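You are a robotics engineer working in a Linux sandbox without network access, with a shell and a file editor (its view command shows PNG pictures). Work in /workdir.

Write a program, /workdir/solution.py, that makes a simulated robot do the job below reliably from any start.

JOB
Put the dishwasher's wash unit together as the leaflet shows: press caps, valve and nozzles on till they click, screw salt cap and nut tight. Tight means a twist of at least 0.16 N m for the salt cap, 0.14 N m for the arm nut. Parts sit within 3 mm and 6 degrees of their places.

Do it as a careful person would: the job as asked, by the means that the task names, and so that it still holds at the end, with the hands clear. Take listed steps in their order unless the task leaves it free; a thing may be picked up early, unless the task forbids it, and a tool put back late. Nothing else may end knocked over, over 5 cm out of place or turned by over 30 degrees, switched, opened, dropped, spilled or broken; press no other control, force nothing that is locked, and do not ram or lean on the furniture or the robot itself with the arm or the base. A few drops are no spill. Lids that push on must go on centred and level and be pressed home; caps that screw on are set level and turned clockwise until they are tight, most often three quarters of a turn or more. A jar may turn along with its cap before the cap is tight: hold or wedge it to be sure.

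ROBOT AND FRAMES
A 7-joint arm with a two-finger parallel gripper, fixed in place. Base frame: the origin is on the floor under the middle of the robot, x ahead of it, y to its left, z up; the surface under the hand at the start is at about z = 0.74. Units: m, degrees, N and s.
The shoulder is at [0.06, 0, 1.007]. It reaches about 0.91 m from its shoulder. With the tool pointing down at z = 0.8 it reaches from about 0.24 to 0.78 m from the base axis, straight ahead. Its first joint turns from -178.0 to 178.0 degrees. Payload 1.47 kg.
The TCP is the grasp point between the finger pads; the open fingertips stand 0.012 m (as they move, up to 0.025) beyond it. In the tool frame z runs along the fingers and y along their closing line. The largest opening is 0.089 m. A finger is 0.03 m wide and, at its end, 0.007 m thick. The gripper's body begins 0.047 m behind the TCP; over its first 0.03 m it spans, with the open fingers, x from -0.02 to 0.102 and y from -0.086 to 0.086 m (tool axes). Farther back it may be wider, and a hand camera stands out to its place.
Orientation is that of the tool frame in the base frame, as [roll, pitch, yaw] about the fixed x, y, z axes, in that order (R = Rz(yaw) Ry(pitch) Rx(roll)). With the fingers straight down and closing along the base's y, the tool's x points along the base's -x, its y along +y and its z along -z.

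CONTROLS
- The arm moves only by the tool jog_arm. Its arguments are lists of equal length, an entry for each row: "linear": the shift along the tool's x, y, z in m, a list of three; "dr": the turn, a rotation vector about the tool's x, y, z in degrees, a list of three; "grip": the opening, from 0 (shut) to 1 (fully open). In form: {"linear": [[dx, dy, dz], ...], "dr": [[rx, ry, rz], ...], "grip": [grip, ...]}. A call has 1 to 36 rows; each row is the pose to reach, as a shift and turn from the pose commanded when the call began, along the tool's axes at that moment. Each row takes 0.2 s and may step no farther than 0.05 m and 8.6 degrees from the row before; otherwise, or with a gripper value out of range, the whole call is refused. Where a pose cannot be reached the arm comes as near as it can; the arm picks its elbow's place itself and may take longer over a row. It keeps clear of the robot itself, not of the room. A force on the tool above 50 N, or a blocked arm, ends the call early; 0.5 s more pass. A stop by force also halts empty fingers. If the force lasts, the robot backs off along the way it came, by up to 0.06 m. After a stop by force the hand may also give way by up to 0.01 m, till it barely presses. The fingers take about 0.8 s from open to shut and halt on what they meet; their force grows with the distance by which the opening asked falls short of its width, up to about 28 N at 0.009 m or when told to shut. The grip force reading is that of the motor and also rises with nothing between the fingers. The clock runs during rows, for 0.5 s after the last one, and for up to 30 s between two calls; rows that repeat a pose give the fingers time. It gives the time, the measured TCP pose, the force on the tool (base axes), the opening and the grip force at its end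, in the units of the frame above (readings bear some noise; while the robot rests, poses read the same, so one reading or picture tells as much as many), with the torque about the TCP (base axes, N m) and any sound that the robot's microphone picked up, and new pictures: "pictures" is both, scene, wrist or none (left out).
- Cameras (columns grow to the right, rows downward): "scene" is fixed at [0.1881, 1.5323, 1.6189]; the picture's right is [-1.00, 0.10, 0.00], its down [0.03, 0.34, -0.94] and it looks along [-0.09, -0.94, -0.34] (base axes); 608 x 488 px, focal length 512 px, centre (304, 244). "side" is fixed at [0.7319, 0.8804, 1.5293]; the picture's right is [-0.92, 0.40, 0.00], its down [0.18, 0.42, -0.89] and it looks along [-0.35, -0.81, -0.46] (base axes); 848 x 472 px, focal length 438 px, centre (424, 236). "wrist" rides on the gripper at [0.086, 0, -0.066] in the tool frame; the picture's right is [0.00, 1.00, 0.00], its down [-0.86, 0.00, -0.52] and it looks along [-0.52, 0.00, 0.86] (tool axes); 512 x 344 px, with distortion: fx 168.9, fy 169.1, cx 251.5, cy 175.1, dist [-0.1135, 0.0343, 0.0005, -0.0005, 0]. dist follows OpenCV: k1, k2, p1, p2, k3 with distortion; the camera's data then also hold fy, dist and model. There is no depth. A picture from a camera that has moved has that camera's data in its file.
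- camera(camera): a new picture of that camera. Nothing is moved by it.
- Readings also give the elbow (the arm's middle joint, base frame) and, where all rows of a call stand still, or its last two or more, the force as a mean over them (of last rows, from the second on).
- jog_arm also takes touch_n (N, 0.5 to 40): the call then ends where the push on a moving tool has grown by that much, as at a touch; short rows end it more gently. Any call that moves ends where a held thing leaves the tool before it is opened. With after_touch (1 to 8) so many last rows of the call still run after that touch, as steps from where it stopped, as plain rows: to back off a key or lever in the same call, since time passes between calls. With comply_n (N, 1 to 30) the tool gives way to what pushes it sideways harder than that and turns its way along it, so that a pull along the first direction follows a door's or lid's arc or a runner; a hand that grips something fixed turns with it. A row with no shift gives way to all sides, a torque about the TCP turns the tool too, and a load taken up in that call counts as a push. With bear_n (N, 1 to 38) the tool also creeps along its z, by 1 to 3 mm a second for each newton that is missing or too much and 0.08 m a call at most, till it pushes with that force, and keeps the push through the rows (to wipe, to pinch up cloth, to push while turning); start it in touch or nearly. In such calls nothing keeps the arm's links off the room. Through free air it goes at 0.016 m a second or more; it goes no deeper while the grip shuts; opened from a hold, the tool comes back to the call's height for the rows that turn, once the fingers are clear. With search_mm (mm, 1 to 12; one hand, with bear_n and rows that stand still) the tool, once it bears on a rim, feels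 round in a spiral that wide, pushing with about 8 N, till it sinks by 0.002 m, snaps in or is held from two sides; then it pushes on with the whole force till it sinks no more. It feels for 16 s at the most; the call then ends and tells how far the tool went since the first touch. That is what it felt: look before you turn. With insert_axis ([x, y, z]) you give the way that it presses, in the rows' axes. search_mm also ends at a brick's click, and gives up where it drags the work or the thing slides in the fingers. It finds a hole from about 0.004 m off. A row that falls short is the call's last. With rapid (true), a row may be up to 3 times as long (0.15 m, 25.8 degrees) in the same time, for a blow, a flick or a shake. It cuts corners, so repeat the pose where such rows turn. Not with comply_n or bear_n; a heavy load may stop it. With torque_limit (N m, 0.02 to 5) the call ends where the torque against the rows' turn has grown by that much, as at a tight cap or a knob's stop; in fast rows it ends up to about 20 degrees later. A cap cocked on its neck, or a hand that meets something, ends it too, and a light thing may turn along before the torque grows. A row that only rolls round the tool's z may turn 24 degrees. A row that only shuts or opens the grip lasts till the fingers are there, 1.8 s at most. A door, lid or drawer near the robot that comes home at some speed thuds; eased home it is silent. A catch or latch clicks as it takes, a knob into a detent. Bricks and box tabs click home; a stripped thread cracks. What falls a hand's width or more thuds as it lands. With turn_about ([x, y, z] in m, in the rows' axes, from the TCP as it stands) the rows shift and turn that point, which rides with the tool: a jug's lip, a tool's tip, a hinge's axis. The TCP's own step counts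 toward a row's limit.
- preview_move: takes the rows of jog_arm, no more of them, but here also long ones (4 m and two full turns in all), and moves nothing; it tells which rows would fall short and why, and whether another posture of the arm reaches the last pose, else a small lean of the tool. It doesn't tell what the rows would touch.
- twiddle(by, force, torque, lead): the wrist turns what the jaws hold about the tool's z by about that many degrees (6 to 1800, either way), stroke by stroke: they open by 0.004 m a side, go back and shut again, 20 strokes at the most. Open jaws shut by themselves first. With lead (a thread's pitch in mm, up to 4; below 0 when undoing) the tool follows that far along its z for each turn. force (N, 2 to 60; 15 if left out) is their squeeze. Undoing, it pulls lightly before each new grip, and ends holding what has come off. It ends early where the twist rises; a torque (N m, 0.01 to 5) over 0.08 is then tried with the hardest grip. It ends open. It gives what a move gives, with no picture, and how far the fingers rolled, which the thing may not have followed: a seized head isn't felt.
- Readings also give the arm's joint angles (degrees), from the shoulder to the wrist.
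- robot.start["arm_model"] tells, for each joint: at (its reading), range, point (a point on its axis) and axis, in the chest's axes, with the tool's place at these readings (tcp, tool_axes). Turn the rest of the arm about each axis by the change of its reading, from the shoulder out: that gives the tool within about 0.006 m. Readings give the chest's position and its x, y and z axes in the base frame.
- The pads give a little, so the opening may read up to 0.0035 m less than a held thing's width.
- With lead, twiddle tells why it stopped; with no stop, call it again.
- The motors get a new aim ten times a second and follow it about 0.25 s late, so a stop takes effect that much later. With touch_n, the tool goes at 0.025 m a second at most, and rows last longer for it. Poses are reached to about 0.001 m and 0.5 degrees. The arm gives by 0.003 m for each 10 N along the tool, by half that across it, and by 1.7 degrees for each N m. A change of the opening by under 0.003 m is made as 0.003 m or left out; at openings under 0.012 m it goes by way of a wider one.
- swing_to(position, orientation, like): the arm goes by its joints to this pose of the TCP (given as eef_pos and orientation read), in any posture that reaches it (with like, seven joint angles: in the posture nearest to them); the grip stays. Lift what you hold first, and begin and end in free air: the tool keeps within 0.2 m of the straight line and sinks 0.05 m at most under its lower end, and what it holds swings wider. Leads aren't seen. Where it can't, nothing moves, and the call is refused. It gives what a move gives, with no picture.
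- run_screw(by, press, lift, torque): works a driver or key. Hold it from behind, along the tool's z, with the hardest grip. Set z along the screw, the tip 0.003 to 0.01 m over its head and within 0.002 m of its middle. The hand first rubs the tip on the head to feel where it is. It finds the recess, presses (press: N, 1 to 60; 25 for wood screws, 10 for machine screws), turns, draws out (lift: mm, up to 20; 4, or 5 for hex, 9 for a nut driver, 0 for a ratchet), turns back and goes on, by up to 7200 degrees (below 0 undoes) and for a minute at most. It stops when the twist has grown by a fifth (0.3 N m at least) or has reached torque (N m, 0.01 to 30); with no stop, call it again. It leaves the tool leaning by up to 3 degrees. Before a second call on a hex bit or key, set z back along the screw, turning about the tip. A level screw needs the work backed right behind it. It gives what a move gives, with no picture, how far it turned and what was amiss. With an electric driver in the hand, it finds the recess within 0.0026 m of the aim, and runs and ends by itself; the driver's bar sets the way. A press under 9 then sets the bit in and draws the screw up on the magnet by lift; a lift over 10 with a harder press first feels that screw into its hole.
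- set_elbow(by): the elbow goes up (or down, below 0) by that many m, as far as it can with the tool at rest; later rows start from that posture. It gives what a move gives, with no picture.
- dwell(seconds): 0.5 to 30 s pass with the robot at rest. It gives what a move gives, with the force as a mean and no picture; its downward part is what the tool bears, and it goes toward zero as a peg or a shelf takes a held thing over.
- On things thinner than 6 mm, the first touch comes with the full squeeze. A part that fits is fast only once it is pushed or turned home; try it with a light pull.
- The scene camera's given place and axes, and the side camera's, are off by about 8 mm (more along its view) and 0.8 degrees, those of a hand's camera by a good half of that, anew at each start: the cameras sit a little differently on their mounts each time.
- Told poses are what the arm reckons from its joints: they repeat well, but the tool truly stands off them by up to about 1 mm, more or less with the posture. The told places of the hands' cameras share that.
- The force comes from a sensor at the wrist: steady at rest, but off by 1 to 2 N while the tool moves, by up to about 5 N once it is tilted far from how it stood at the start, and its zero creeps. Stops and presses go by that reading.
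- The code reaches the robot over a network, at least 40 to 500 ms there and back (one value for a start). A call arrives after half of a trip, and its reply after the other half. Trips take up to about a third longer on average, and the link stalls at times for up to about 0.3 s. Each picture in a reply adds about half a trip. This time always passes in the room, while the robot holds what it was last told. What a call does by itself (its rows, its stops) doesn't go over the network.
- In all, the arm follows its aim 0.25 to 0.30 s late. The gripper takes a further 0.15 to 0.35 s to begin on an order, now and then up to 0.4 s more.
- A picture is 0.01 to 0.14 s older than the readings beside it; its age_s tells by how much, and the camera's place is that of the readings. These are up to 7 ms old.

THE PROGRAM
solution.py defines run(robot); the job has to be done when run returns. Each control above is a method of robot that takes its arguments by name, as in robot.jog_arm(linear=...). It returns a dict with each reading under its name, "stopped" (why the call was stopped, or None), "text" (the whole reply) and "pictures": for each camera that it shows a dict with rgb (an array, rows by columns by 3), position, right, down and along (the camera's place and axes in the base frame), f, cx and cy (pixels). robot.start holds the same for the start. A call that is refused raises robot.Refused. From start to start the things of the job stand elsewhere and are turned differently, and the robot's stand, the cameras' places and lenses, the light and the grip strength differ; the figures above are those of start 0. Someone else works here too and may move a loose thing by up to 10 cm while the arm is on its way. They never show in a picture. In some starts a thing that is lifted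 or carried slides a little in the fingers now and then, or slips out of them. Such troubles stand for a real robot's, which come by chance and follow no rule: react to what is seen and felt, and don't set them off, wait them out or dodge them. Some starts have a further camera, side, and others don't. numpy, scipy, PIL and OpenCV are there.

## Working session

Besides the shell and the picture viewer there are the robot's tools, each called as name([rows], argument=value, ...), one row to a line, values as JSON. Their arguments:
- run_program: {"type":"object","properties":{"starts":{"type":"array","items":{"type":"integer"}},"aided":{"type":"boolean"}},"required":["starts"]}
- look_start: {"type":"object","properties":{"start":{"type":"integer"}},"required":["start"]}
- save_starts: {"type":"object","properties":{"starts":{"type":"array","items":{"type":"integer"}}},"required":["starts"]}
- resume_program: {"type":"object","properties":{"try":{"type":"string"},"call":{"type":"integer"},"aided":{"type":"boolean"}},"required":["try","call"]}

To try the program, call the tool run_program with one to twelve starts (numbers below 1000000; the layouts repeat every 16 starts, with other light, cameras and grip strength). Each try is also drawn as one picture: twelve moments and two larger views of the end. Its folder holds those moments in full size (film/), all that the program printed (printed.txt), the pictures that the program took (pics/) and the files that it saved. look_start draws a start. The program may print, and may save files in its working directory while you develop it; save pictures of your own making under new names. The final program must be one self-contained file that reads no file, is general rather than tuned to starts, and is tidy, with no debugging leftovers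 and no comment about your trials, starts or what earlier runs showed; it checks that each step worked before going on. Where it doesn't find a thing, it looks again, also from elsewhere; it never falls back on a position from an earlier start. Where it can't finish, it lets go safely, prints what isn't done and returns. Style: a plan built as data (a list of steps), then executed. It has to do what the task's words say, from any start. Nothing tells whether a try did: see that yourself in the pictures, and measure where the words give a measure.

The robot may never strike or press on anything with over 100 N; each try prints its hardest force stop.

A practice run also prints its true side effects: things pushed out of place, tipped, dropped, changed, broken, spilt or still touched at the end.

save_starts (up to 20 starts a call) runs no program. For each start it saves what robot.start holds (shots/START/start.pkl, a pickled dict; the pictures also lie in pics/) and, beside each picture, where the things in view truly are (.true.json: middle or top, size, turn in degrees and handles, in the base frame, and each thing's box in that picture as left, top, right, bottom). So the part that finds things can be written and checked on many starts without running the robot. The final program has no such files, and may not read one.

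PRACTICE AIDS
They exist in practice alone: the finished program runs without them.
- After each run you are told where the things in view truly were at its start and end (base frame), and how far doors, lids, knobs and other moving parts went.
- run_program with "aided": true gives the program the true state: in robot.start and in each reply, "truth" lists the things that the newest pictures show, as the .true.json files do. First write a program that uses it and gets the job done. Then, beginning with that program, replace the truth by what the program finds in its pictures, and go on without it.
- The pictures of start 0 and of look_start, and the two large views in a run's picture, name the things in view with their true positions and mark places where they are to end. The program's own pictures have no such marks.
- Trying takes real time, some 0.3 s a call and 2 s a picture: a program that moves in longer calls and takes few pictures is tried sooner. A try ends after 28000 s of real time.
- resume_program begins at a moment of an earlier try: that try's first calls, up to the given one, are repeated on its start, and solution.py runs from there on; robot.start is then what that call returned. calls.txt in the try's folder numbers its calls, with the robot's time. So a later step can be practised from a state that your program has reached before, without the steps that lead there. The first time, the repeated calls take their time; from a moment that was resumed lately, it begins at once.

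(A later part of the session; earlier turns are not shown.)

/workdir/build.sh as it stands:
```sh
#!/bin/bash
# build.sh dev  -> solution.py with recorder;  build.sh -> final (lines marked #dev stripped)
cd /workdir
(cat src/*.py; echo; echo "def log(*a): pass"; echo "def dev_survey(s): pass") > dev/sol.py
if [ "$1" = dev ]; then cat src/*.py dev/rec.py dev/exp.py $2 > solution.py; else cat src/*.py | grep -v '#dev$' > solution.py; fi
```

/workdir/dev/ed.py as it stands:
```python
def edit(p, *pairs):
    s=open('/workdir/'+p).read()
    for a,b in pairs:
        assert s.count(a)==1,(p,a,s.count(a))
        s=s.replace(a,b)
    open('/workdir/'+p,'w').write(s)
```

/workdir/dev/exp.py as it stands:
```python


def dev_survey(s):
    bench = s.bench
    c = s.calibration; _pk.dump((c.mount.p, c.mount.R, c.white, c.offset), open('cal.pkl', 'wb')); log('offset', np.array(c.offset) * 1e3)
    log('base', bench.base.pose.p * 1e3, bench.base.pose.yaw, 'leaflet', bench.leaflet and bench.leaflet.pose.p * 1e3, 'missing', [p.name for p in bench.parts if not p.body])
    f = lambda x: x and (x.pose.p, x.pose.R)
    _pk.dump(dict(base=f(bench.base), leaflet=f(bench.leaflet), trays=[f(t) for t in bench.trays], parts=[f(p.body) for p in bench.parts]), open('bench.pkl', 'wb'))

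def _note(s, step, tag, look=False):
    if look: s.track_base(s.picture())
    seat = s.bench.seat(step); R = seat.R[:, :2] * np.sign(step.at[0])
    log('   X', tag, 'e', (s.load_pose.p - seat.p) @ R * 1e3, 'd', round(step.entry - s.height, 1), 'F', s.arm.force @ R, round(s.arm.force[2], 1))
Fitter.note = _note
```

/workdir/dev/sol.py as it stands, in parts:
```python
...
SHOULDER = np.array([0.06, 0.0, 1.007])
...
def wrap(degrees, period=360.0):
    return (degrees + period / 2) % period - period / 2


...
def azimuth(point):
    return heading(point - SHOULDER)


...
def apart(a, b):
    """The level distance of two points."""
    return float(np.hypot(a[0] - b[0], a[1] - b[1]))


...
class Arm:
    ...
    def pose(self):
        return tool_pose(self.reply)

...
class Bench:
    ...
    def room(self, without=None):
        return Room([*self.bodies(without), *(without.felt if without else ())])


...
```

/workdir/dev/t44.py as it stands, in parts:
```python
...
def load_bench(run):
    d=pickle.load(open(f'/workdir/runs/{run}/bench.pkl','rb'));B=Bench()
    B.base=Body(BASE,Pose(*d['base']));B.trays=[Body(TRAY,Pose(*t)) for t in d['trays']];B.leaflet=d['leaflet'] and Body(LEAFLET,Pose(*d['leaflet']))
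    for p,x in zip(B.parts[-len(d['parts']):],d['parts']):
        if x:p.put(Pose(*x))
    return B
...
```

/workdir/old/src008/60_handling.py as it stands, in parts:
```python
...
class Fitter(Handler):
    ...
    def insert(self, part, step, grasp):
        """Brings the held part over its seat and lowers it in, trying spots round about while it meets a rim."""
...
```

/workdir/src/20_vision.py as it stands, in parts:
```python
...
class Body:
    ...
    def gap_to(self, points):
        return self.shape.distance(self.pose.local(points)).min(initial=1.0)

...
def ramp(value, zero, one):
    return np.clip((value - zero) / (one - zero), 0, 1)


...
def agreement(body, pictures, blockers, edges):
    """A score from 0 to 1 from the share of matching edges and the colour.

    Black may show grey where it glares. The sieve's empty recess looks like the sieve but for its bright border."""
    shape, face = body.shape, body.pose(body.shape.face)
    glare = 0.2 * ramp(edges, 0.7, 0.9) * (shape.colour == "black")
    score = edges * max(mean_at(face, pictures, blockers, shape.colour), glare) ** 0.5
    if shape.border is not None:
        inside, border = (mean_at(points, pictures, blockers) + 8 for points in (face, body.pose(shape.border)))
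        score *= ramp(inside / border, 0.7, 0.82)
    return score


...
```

View /workdir/pics/a.png

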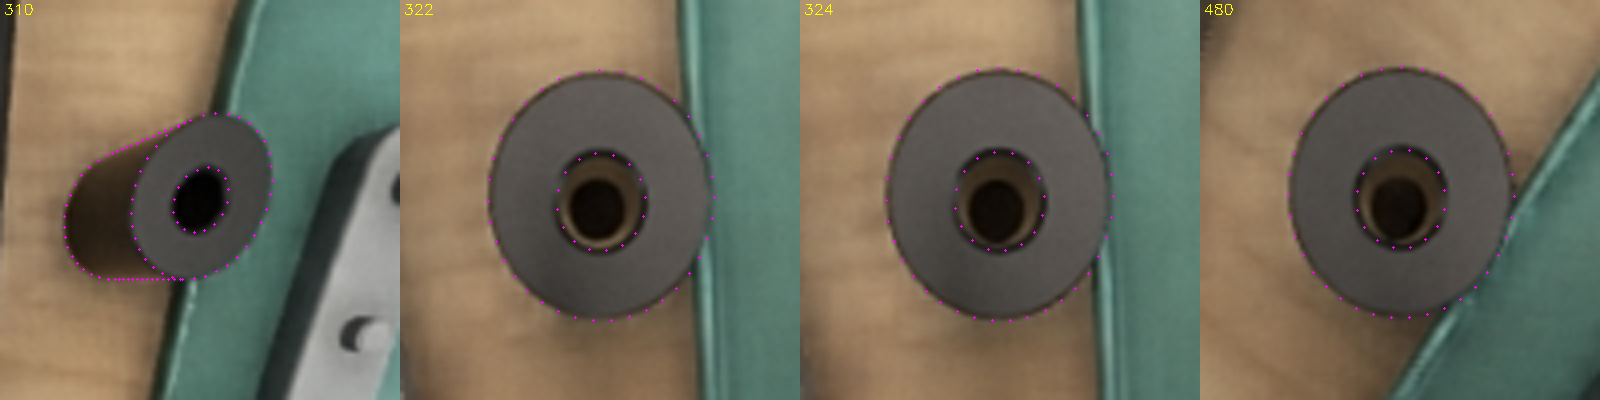

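```bash
cd /workdir && python3 - <<'E'
import sys; sys.path.insert(0,'dev')
from ed import edit
edit('src/20_vision.py',('0.2 * ramp(edges, 0.7, 0.9)','0.24 * ramp(edges, 0.5, 0.68)'))
E
./build.sh dev; cat dev/mock.py; cd dev; python3 - <<'E'
from t44 import *
seen=set()
for run in sorted(glob.glob('/workdir/runs/01[478]_*')):
    name=run.split('/')[-1];k=int(name.split('start')[1])%16
    if k in seen: continue
    seen.add(k);B=load_bench(name);f=lambda b:f"r{apart(b.pose.p,SHOULDER):.2f} az{azimuth(b.pose.p):.0f} yaw{wrap(b.pose.yaw-azimuth(b.pose.p)):.0f}"
    far=max(B.parts,key=lambda p:apart(p.top,SHOULDER))
    print(k,'base',f(B.base),'| leaflet',B.leaflet and f(B.leaflet),'| trays',[f(t) for t in B.trays],'far',far.name,round(apart(far.top,SHOULDER),2),'mingap',round(min(p.body.gap_to(B.room(p).points) for p in B.parts)*1e3))
E
```

```text
import sys,pickle,time,os,glob
os.makedirs('/tmp/mock',exist_ok=True);os.chdir('/tmp/mock')
sys.path.insert(0,'/workdir')
import solution as S
from solution import *
class Fake:
    class Refused(Exception):pass
    def __init__(s):
        s.pose=Pose(np.array([.45,.2,1.0]),tool_axes(30));s.w=.0888;s.t=0;s.T=0;s.start=s.reply();s.width=0;s.n=0;s.stuck=0
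    def reply(s,**k):
        return {'time':s.t,'eef_pos':s.pose.p.tolist(),'orientation':Rotation.from_matrix(s.pose.R).as_euler('xyz',degrees=True).tolist(),'wrist_force':[0,0,0.],'wrist_torque':[0,0,s.T],'grip_width':s.w,'grip_force':0,'joint angles':[0]*7,'text':'','stopped':None,**k}
    def swing_to(s,position,orientation,like):
        s.pose=Pose(np.array(position),Rotation.from_euler('xyz',orientation,degrees=True).as_matrix());s.t+=3;return s.reply()
    def jog_arm(s,linear,dr,grip,**o):
        assert 1<=len(linear)<=36
        a=s.pose;prev=a;F=s.F;st=s.step;s.n+=1;stop=None;text=''
        for l,r in zip(linear,dr):
            p=a@Pose(np.array(l),turn(r,1));sh,sp=twist_between(prev,p)
            assert np.linalg.norm(sh)<=.05 and np.linalg.norm(sp)<=8.6,(sh,sp)
            if overreach(p)>.006 or abs(wrist_turn(p))>160: print('   UNREACH',st,overreach(p),wrist_turn(p))
            s.t+=.2
            if o.get('touch_n')==3 and sh[2]>1e-4:
                if F.held:
                    foot=(p@F.load.pose).p;lim=over_deck(foot,st.rest+(3 if not s.stuck and st.rest<st.entry and s.n%4==0 else 0))[2] if F.bench.on_base(foot) else .744
                    if foot[2]<lim: p=p.moved((lim-foot[2])*UP);stop='touch';s.stuck=1
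                elif s.w<.002 and p([0,0,fingertip(0)])[2]<over_deck(p.p,st.rest+KINDS[st.part].top+2)[2]: stop='touch';s.click=2
            prev=p
            if stop:break
        s.click=getattr(s,'click',0)-1
        if s.click==0:text='heard: snap'
        s.pose=prev;s.w=max(grip[-1]*.0888,s.width if grip[-1]==0 and (F.held or s.closing) else 0);s.t+=.7
        if 'torque_limit' in o and F.held.turned+280>360*(st.rest-st.home)/st.pitch: stop='torque';s.T=.12
        elif s.T: s.T=s.T+.03 if grip[-1]==0 else 0
        return s.reply(text=text,stopped=stop)
def patch(fake,d):
    def survey(s,step):
        fake.F=s;s.arm.retreat()
        B=s.bench;B.base=Body(BASE,Pose(at_height(d['base'][0],.74),d['base'][1]));B.leaflet=Body(LEAFLET,Pose(*d['leaflet']));B.trays=[Body(TRAY,Pose(*t)) for t in d['trays']]
        for p,x in zip(B.parts,d['parts']):p.put(Pose(*x))
    L=S.Looker
    L.survey=survey;L.picture=lambda s:None
    def look_at(s,part,facing): s.view_from(part.top+UP*.11,facing=facing);return True
    def track(s,p):
        sp=s.bench.part('spray arm')
        if fake.step.action=='align' and not hasattr(fake,'al'): fake.al=1;sp.put(standing(sp.body.pose.p,sp.body.pose.yaw+20))
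        return True
    L.look_at=look_at;L.track_base=track;S.has_slid=lambda *a:False;L.check=lambda s,p:0;S.locate=lambda b,p,bl,**k:(b,1);S.in_view=lambda *a:0
    L.look_again=lambda s,m,*a:s.view_around(m)
    S.Fitter.push_in=lambda *a:True
    if not hasattr(S.Handler,'_c'): S.Handler._c=S.Handler.close_on;S.Fitter._p=S.Fitter.perform
    def perform(s,step): fake.step=step;fake.stuck=0;fake.closing=0;S.Fitter._p(s,step)
    S.Fitter.perform=perform
    def close_on(s,part,pose,grasp):
        fake.width=grasp.width;fake.closing=1;ok=S.Handler._c(s,part,pose,grasp);fake.closing=0
        gap=s.bench.room(part).shaft(pose@grasp.tool,hand_shape(grasp.width+PLAY),.04);tilt=180-grasp.tool.lean
        if gap<.004 or tilt>1 or abs(grasp.tool.p[0])>.002: print(f'   {part.name} gap {gap*1e3:.1f} tilt {tilt:.0f} x {grasp.tool.p[0]*1e3:.0f};',end='')
        return ok
    S.Handler.close_on=close_on
S.log=lambda *a:print('\n',*a) if 'TROUBLE' in str(a[0]) or 'Traceback' in str(a[0]) or os.environ.get('V') else None
for s in sys.argv[1:]:
    f=Fake();patch(f,pickle.load(open(f'/workdir/dev/benches/{s}.pkl','rb')));t=time.time();print('layout',s,end='');S._run(f);print('  sim',round(f.t),'calls',f.n,'cpu',round(time.time()-t))
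15 base r0.49 az46 yaw155 | leaflet r0.73 az51 yaw-87 | trays ['r0.57 az80 yaw-23', 'r0.56 az10 yaw35'] far salt strainer 0.74 mingap -7
1 base r0.56 az58 yaw174 | leaflet r0.80 az55 yaw-89 | trays ['r0.70 az87 yaw-36', 'r0.55 az21 yaw24'] far sump sieve 0.8 mingap 10
2 base r0.52 az43 yaw-164 | leaflet r0.80 az46 yaw-87 | trays ['r0.63 az74 yaw-16', 'r0.64 az15 yaw30'] far salt cap 0.76 mingap 18
4 base r0.47 az39 yaw-162 | leaflet r0.74 az45 yaw-84 | trays ['r0.55 az75 yaw-13', 'r0.59 az5 yaw40'] far salt strainer 0.75 mingap 17
6 base r0.57 az50 yaw152 | leaflet r0.83 az52 yaw-86 | trays ['r0.67 az78 yaw-25', 'r0.61 az19 yaw26'] far salt cap 0.83 mingap 17
7 base r0.58 az45 yaw-153 | leaflet r0.86 az45 yaw-94 | trays ['r0.63 az74 yaw-25', 'r0.64 az15 yaw30'] far salt strainer 0.84 mingap 18
9 base r0.64 az50 yaw-3 | leaflet r0.83 az51 yaw-93 | trays ['r0.71 az84 yaw-29', 'r0.60 az23 yaw22'] far sump sieve 0.82 mingap 1
10 base r0.56 az44 yaw-14 | leaflet r0.79 az51 yaw-84 | trays ['r0.60 az12 yaw33', 'r0.59 az78 yaw-24'] far salt cap 0.7 mingap 15
13 base r0.58 az47 yaw-97 | leaflet r0.80 az53 yaw-102 | trays ['r0.66 az78 yaw-27', 'r0.64 az15 yaw30'] far salt cap 0.83 mingap 9
0 base r0.47 az-18 yaw110 | leaflet r0.66 az-2 yaw-105 | trays ['r0.41 az23 yaw-16', 'r0.60 az-50 yaw50'] far salt strainer 0.8 mingap 17
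3 base r0.53 az49 yaw67 | leaflet r0.84 az48 yaw-115 | trays ['r0.66 az78 yaw-33', 'r0.62 az19 yaw26'] far salt strainer 0.81 mingap 17
5 base r0.47 az39 yaw100 | leaflet r0.73 az50 yaw-108 | trays ['r0.54 az75 yaw-26', 'r0.59 az6 yaw39'] far salt strainer 0.76 mingap 1
8 base r0.45 az40 yaw3 | leaflet r0.77 az39 yaw-72 | trays ['r0.56 az71 yaw-21', 'r0.63 az8 yaw36'] far feed tower 0.79 mingap 12
11 base r0.57 az50 yaw-12 | leaflet r0.80 az57 yaw-105 | trays ['r0.65 az76 yaw-32', 'r0.62 az19 yaw26'] far salt strainer 0.8 mingap 15
12 base r0.49 az39 yaw-155 | leaflet r0.74 az40 yaw-77 | trays ['r0.53 az77 yaw-25', 'r0.58 az6 yaw38'] far salt cap 0.8 mingap 10
14 base r0.44 az45 yaw-88 | leaflet r0.77 az49 yaw-103 | trays ['r0.61 az78 yaw-14', 'r0.60 az12 yaw33'] far salt cap 0.81 mingap 8
```

```bash
cd /workdir && cat build.sh && wc -l src/* && ls runs | tail -15
```

```text
#!/bin/bash
# build.sh dev  -> solution.py with recorder;  build.sh -> final (lines marked #dev stripped)
cd /workdir
(cat src/*.py; echo; echo "def log(*a): pass"; echo "def dev_survey(s): pass") > dev/sol.py
if [ "$1" = dev ]; then cat src/*.py dev/rec.py dev/exp.py $2 > solution.py; else cat src/*.py | grep -v '#dev$' > solution.py; fi
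   113 src/00_head.py
   271 src/10_shapes.py
   456 src/20_vision.py
   209 src/30_arm.py
   194 src/40_bench.py
   288 src/50_looking.py
   294 src/60_handling.py
   414 src/70_fitting.py
  2239 total
017_start76
017_start77
017_start78
018_start80
018_start81
018_start83
018_start85
018_start86
018_start87
018_start88
018_start89
018_start90
018_start91
018_start92
018_start94
```

```bash
cd /workdir && cat src/00_head.py src/10_shapes.py
```

```text
"""Puts the dishwasher's wash unit together as its leaflet shows.

All things are found in the hand camera's pictures by fitting their known outlines. The camera's mount is
calibrated on the unit's base first. Then PLAN is worked through: each part is looked at, taken, checked in the
fingers, set on its seat by feel, pressed or screwed home, and checked in its place.

Lengths are metres and angles degrees, except in the tables of shapes and seats, which are in millimetres.
"""
import copy
import re
from dataclasses import dataclass, field, replace
from functools import cached_property

import cv2
import numpy as np
from scipy import ndimage
from scipy.optimize import linear_sum_assignment
from scipy.spatial.transform import Rotation

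MM = 0.001
UP = np.array([0.0, 0.0, 1.0])
TABLE_Z = 0.74
SHOULDER = np.array([0.06, 0.0, 1.007])
CAMERA = np.array([0.086, 0.0, -0.066])
FULL_OPENING = 0.0888


# ---------------------------------------------------------------------------------------------------- geometry

def unit(v):
    return v / (np.linalg.norm(v, axis=-1, keepdims=True) + 1e-12)


def turn(axis, degrees):
    return Rotation.from_rotvec(np.asarray(axis, float) * degrees, degrees=True).as_matrix()


def wrap(degrees, period=360.0):
    return (degrees + period / 2) % period - period / 2


def heading(v):
    return np.degrees(np.arctan2(v[1], v[0]))


def level(degrees):
    """The level unit vector with this heading."""
    return turn(UP, degrees)[:, 0]


def azimuth(point):
    return heading(point - SHOULDER)


def at_height(point, z):
    return np.array([point[0], point[1], z])


def apart(a, b):
    """The level distance of two points."""
    return float(np.hypot(a[0] - b[0], a[1] - b[1]))


@dataclass(frozen=True, eq=False)
class Pose:
    p: np.ndarray
    R: np.ndarray = field(default_factory=lambda: np.eye(3))

    def __call__(self, points):
        return np.asarray(points) @ self.R.T + self.p

    def __matmul__(self, other):
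        return Pose(self(other.p), self.R @ other.R)

    def local(self, points):
        return (np.asarray(points) - self.p) @ self.R

    def inverse(self):
        return Pose(-self.p @ self.R, self.R.T)

    def moved(self, shift):
        return Pose(self.p + shift, self.R)

    def nudged(self, twist):
        """Shifted by twist[:3] and turned about its own origin by twist[3:] (radians), in the outer frame."""
        return Pose(self.p + twist[:3], Rotation.from_rotvec(twist[3:]).as_matrix() @ self.R)

    def turned(self, axis, degrees, about):
        R = turn(axis, degrees)
        return Pose(about + R @ (self.p - about), R @ self.R)

    @property
    def yaw(self):
        return heading(self.R[:, 0])

    @property
    def lean(self):
        """The angle between its z axis and the vertical."""
        return float(np.degrees(np.arccos(np.clip(self.R[2, 2], -1, 1))))


def standing(point, yaw=0.0):
    return Pose(np.asarray(point, float), turn(UP, yaw))


def on_its_side(pose):
    return 45 < pose.lean < 135


def fingertip(opening):
    """How far the fingertips stand beyond the TCP; the fingers swing on links."""
    return np.sqrt(0.0547 ** 2 - (0.035 - (FULL_OPENING - opening) / 2) ** 2) - 0.030


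# ------------------------------------------------------------------------------------------------------ shapes

def circle(r, z, x=0, y=0, outside=0):
    """An edge on an upward face; outside is +1 where it is brighter outside, -1 where darker, 0 where unknown."""
    a = np.linspace(0, 2 * np.pi, int(np.clip(2.5 * r, 16, 48)), endpoint=False)
    points = np.c_[x + r * np.cos(a), y + r * np.sin(a), z + 0 * a]
    return points * MM, np.c_[np.sin(a), -np.cos(a), 0 * a], np.full(len(a), outside)


def polygon(corners, z, outside=0, spacing=5, trim=2):
    """Straight edges on an upward face, the corners given clockwise."""
    points, tangents = [], []
    for a, b in zip(corners, corners[1:] + corners[:1]):
        a, b = np.array([*a, z], float), np.array([*b, z], float)
        length = np.linalg.norm(b - a)
        along = np.linspace(trim, length - trim, max(2, int(length / spacing)))
        points.append(a + along[:, None] * unit(b - a))
        tangents.append(np.tile(unit(b - a), (len(along), 1)))
    points = np.vstack(points)
    return points * MM, np.vstack(tangents), np.full(len(points), outside)


def rectangle(length, width, z, x=0, y=0, **style):
    a, b = length / 2, width / 2
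    return polygon([(x - a, y + b), (x + a, y + b), (x + a, y - b), (x - a, y - b)], z, **style)


def drum(r, z0, z1, x=0, y=0):
    return np.array([r, z0, z1, x, y]) * MM


def block(length, width, z0, z1, x=0, y=0):
    """A box as its middle and its half sizes."""
    return np.array([[x, y, (z0 + z1) / 2], [length / 2, width / 2, (z1 - z0) / 2]]) * MM


@dataclass(frozen=True, eq=False)
class Shape:
    """A thing in its own frame, z up from its foot.

    Drums and blocks are its solids. The edges on its upward faces, the rims and sides of the outlined drums and
    the sides of the rods show in pictures, from close by the details too, and from below the underside's edges; so
    does its colour, at the points of face but not at those of ground. Its border is no brighter than its face."""
    drums: tuple = ()
    blocks: tuple = ()
    edges: tuple = ()
    details: tuple = ()
    underside: tuple = ()
    outlined: tuple = ()
    rods: tuple = ()
    colour: str = "grey"
    face: np.ndarray = None
    ground: np.ndarray = None
    border: np.ndarray = None
    period: float = 0

    def outline(self, eye):
        """The points, tangents and brightness signs of the edges that show from the eye."""
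        edges = self.edges + (self.details if np.linalg.norm(eye) < 0.18 else ())
        found = [[column[eye[2] > edge[0][:, 2]] for column in edge] for edge in edges]
        found += [(points, -tangents, signs) for points, tangents, signs in self.underside if eye[2] < 0]
        for r, z0, z1, x, y in self.outlined:
            for z, outward in ((z1, 1), (z0, -1)):
                points, tangents, signs = circle(r / MM, z / MM, x / MM, y / MM)
                in_front = ((eye - points) * (points - [x, y, z])).sum(1) > 0
                shown = in_front | (outward * (eye[2] - z) > 0)
                found.append((points[shown], tangents[shown], signs[shown]))
        for r, z0, z1, x, y in self.outlined + self.rods:
            distance = apart(eye, (x, y))
            if distance > 1.5 * r:
                heights = np.linspace(z0, z1, int((z1 - z0) / 0.003) + 2)[1:-1, None]
                for side in (1, -1):
                    rim = r * level(heading(eye - [x, y, 0]) + side * np.degrees(np.arccos(r / distance)))
                    found.append((rim + [x, y, 0] + heights * UP, np.tile(UP, (len(heights), 1)),
                                  np.zeros(len(heights))))
        return [np.concatenate(column) for column in zip(*found)]

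    def hides(self, eye, points, margin):
        """Which points lie behind its solids, these grown by the margin, as seen from the eye."""
        rays = points - eye + 1e-9
        spans = []
        for r, z0, z1, x, y in self.drums:
            a, b = (rays[:, :2] ** 2).sum(1), rays[:, :2] @ (eye[:2] - [x, y])
            square = b * b - a * (apart(eye, (x, y)) ** 2 - (r + margin) ** 2)
            root = np.sqrt(np.maximum(square, 0))
            ends = (np.array([[z0 - margin], [z1 + margin]]) - eye[2]) / rays[:, 2]
            spans.append((np.maximum((-b - root) / a, ends.min(0)), np.minimum((-b + root) / a, ends.max(0))))
        for middle, half in self.blocks:
            ends = (np.array([middle - half - margin, middle + half + margin])[:, None] - eye) / rays
            spans.append((ends.min(0).max(1), ends.max(0).min(1)))
        hidden = np.zeros(len(points), bool)
        for enter, leave in spans:
            hidden |= (enter < leave) & (enter < 1) & (leave > 0)
        return hidden

    def distance(self, points):
        """How far the points are from its solids; below 0 inside."""
        nearest = np.full(points.shape[:-1], np.inf)
        outside = [np.stack([np.hypot(points[..., 0] - x, points[..., 1] - y) - r,
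                             abs(points[..., 2] - (z0 + z1) / 2) - (z1 - z0) / 2], -1)
                   for r, z0, z1, x, y in self.drums]
        outside += [abs(points - middle) - half for middle, half in self.blocks]
        for d in outside:
            nearest = np.minimum(nearest, np.linalg.norm(np.maximum(d, 0), axis=-1) + np.minimum(d.max(-1), 0))
        return nearest

    @cached_property
    def skin(self):
        """Points spread over the tops and sides of its solids."""
        points = []
        for r, z0, z1, x, y in self.drums:
            points += [circle(k * r / MM, z / MM, x / MM, y / MM)[0][::int(1 / k)]
                       for z in np.linspace(z0, z1, int((z1 - z0) / 0.01) + 2) for k in (1, 0.4)]
        for middle, half in self.blocks:
            spacing = 0.006 if np.median(half) < 0.1 else 0.012
            axes = [np.linspace(-h, h, int(2 * h / spacing) + 2) for h in half]
            grid = np.stack(np.meshgrid(*axes), -1).reshape(-1, 3)
            points.append(middle + grid[(abs(grid[:, :2]) == half[:2]).any(1) | (grid[:, 2] == half[2])])
        return np.vstack(points)


def round_shape(colour, r, height, hole=0, bore=0, chamfer=0, under=(), rings=()):
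    """A drum with a hole or spot in its top and a bore in its foot, perhaps chamfered, perhaps on a wider one."""
    walls = (drum(r, under[0][2] / MM if under else 0, height - chamfer), *under)
    crown = (drum(r - chamfer, height - chamfer, height),) if chamfer else ()
    mouth = (circle(hole, height, outside=1),) if hole else ()
    edges = rings + (mouth if hole > 2 else ())
    details = (mouth if hole <= 2 else ()) + ((circle(r - chamfer, height),) if chamfer else ())
    face = np.vstack([circle(hole + k * (r - hole), height)[0] for k in (0.3, 0.5, 0.7)])
    return Shape(drums=crown + walls, outlined=walls, edges=edges, details=details,
                 underside=(circle(bore, 0, outside=1),) if bore else (), colour=colour, face=face,
                 ground=circle(walls[-1][0] / MM + 5, 0)[0])


def patch(xs, ys, z):
    return np.array([(x, y, z) for x in xs for y in ys]) * MM


DECK, BASE_SIZE = 40, (280, 190)
DRAIN, SOCKET, FLOAT_POST, SALT_NECK = (-94, 52), (-32, 60), (30, 60), (96, 52)
FILTER_WELL, RECESS, SPINDLE = (-88, -50), (72, -52), (0, 0)
WELLS = ((DRAIN, 20.5, 23.5, 10.2), (SOCKET, 8.3, 11.5, 8.1), (SALT_NECK, 16.9, 20.5, 13.2),
         (FILTER_WELL, 27.3, 30.5, 12.2))
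SPIGOTS = (-109, -77, -45, 45, 77, 109)

BASE = Shape(
    blocks=(block(*BASE_SIZE, 0, DECK), block(16, 20, 12, 28, -94, 105), block(16, 20, 12, 28, 94, 105)),
    drums=(drum(5, DECK, DECK + 80), drum(4, DECK, DECK + 34, *FLOAT_POST), drum(3, DECK, DECK + 19, *DRAIN),
           *(drum(outer, DECK, DECK + rim, *at) for at, _, outer, rim in WELLS)),
    edges=(*(circle(inner, DECK + rim, *at, outside=1) for at, inner, _, rim in WELLS),
           rectangle(88, 36, DECK + 0.2, *RECESS, outside=1),
           rectangle(266.5, 176.5, DECK + 0.4, outside=-1, trim=10)),
    rods=(drum(5, DECK + 10, DECK + 58),),
    face=patch(range(-120, 130, 10), (-12, 12, 22), DECK), period=360)
LEAFLET = Shape(blocks=(block(420, 297, -3, 0, 0, 148.5),), edges=(rectangle(420, 297, 0, 0, 148.5, spacing=10),),
                colour="paper", face=patch(range(-200, 210, 10), (4, 8), 0), period=360)
TRAY_FLOOR, TRAY_SIZE = 4, (308, 248)
TRAY = Shape(blocks=(*(block(308, 5, 0, 12, 0, y) for y in (-121.5, 121.5)),
                     *(block(5, 248, 0, 12, x, 0) for x in (-151.5, 151.5))),
             edges=(rectangle(308, 248, 12, spacing=8, trim=12),),
             colour="teal", face=patch(range(-140, 141, 20), (-110, -100, 100, 110), 12), period=180)
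SIEVE = Shape(blocks=(block(100, 48, 0, 3), block(30, 11, 3, 22)), edges=(rectangle(100, 48, 3, spacing=3),),
              colour="mesh", face=patch((*range(-40, -24, 3), *range(25, 41, 3)), range(-14, 15, 2), 3),
              ground=rectangle(112, 60, 0)[0], border=rectangle(94, 42, 3, spacing=2)[0], period=180)
SPRAY_ARM = Shape(
    blocks=(block(240, 22, 0, 14), block(140, 28, 0, 14)),
    drums=(drum(18, 0, 14), *(drum(4, 14, 22, x) for x in SPIGOTS)),
    edges=(circle(5.4, 14, outside=1), *(circle(3.8, 22, x, outside=-1) for x in SPIGOTS),
           polygon([(-120, 10.5), (0, 15.5), (120, 10.5), (120, -10.5), (0, -15.5), (-120, -10.5)], 14, trim=6)),
    rods=tuple(drum(4, 14, 22, x) for x in SPIGOTS),
    face=patch((-95, -90, -63, -58, -30, -20, 20, 30, 58, 63, 90, 95), (-6, 0, 6), 14),
    ground=rectangle(252, 48, 0, spacing=10)[0], period=180)


@dataclass(frozen=True, eq=False)
class Kind:
    """A kind of part: its shape, its top, how far below the top the fingers reach, its width across y and x, and
    whether it is the same either way up."""
    shape: Shape
    top: float
    hold: float
    widths: tuple
    reversible: bool = False

    @property
    def radius(self):
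        return max(wall[0] for wall in self.shape.outlined)

    @cached_property
    def rests(self):
        """How it may rest on a floor, as (shape, pose): upright, and if it is round on its side and on its head."""
        upright = (self.shape, Pose(np.zeros(3)))
        if self.shape.period:
            return [upright]
        r, height = self.radius, self.top * MM
        wall = self.shape.outlined[-1]
        core = np.vstack([circle(0.45 * r / MM, k * wall[2] / MM)[0][::2] for k in (0.25, 0.5, 0.75)])
        around = rectangle(self.top + 16, 2 * r / MM + 12, 0)[0]
        side = Pose(np.array([-height / 2, 0, r]), turn([0, 1, 0], 90))
        head = Pose(height * UP, turn([0, 1, 0], 180))
        lying = replace(self.shape, outlined=self.shape.drums, face=core, ground=side.local(around))
        overturned = replace(self.shape, face=self.shape.face * (1, 1, 0), ground=self.shape.ground + height * UP)
        return [upright, (lying, side), (overturned, head)][:3 - self.reversible]


KINDS = {
    "salt strainer": Kind(round_shape("green", 16, 26, rings=(circle(13.3, 26, outside=1),)), 26, 10, (32,)),
    "float": Kind(round_shape("white", 13, 20, hole=4.1, bore=4.1), 20, 15, (26,), reversible=True),
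    "drain rotor": Kind(round_shape("yellow", 7, 25, hole=2.9, under=(drum(18, 0, 2),)), 25, 11, (14,)),
    "salt cap": Kind(round_shape("black", 26, 31, bore=21, chamfer=1.9), 31, 13, (51,)),
    "float cap": Kind(round_shape("green", 8, 15, bore=4.2, chamfer=1.9), 15, 11, (16,)),
    "drain cover": Kind(round_shape("white", 28, 30.5, bore=24), 31, 20, (56,)),
    "fine filter": Kind(round_shape("grey", 26.6, 32, hole=23.2), 32, 16, (53,)),
    "check valve": Kind(round_shape("red", 8, 26, hole=3.3, chamfer=1.9), 26, 14, (16,)),
    "sump sieve": Kind(SIEVE, 22, 15, (11, 30)),
    "coarse filter": Kind(round_shape("blue", 7, 46, under=(drum(22.3, 0, 30),), rings=(circle(19.6, 30, outside=1),)),
                          46, 12, (14,)),
    "feed tower": Kind(round_shape("black", 15, 42, hole=5.9, bore=5.9), 42, 16, (30,), reversible=True),
    "bearing ring": Kind(round_shape("red", 13, 10, hole=5.9, bore=5.9), 10, 8, (26,), reversible=True),
    "spray arm": Kind(SPRAY_ARM, 14, 11, (36,)),
    "arm nut": Kind(round_shape("grey", 14, 18, bore=5.2, chamfer=1.9), 18, 13, (28,)),
    "blue nozzle": Kind(round_shape("blue", 8, 18, hole=1.4, bore=4.2, chamfer=1.9), 18, 13, (16,)),
    "orange nozzle": Kind(round_shape("orange", 8, 18, hole=1.4, bore=4.2, chamfer=1.9), 18, 13, (16,)),
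}


# -------------------------------------------------------------------------------------------------------- the plan

@dataclass(frozen=True, eq=False)
class Step:
    """What is done, with which part, and the part's place on the base or on the part named by on.

    The heights are those of its foot over the deck: it passes over what it is to cover, meets its guide at entry,
    comes to rest there under a light push, and ends at home. A screw has a pitch and is tight at the torque."""
    action: str
    part: str = ""
    at: tuple = None
    on: str = ""
    over: float = 0
    entry: float = 0
    rest: float = 0
    home: float = 0
    pitch: float = 0
    torque: float = 0

    def __str__(self):
        return f"{self.action} the {self.part or 'wash unit'}"


PLAN = [
    Step("survey"),
    Step("lay", "salt strainer", SALT_NECK, entry=13.2),
    Step("lay", "float", FLOAT_POST, entry=33.7),
    Step("lay", "drain rotor", DRAIN, entry=19),
    Step("screw", "salt cap", SALT_NECK, over=26, entry=14, rest=6.9, home=1, pitch=4, torque=0.16),
    Step("press", "float cap", FLOAT_POST, entry=33.7, rest=27.2, home=25.9),
    Step("press", "drain cover", DRAIN, over=25, entry=11, rest=1.3),
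    Step("lay", "fine filter", FILTER_WELL, entry=12.2),
    Step("press", "check valve", SOCKET, entry=8.4, rest=8.4),
    Step("lay", "sump sieve", RECESS, entry=5.2),
    Step("lay", "coarse filter", FILTER_WELL, entry=32, rest=2.6, home=2.6),
    Step("lay", "feed tower", SPINDLE, entry=80),
    Step("lay", "bearing ring", SPINDLE, entry=80, rest=42, home=42),
    Step("lay", "spray arm", SPINDLE, entry=80, rest=52, home=52),
    Step("screw", "arm nut", SPINDLE, entry=80, rest=76.5, home=69.1, pitch=1.25, torque=0.14),
    *(Step("press", f"{colour} nozzle", (side * x, 0), on="spray arm", entry=74.2, rest=74.2, home=66)
      for colour, x in (("blue", 45), ("blue", 77), ("orange", 109)) for side in (-1, 1)),
    Step("align", "spray arm"),
    Step("inspect"),
]
```

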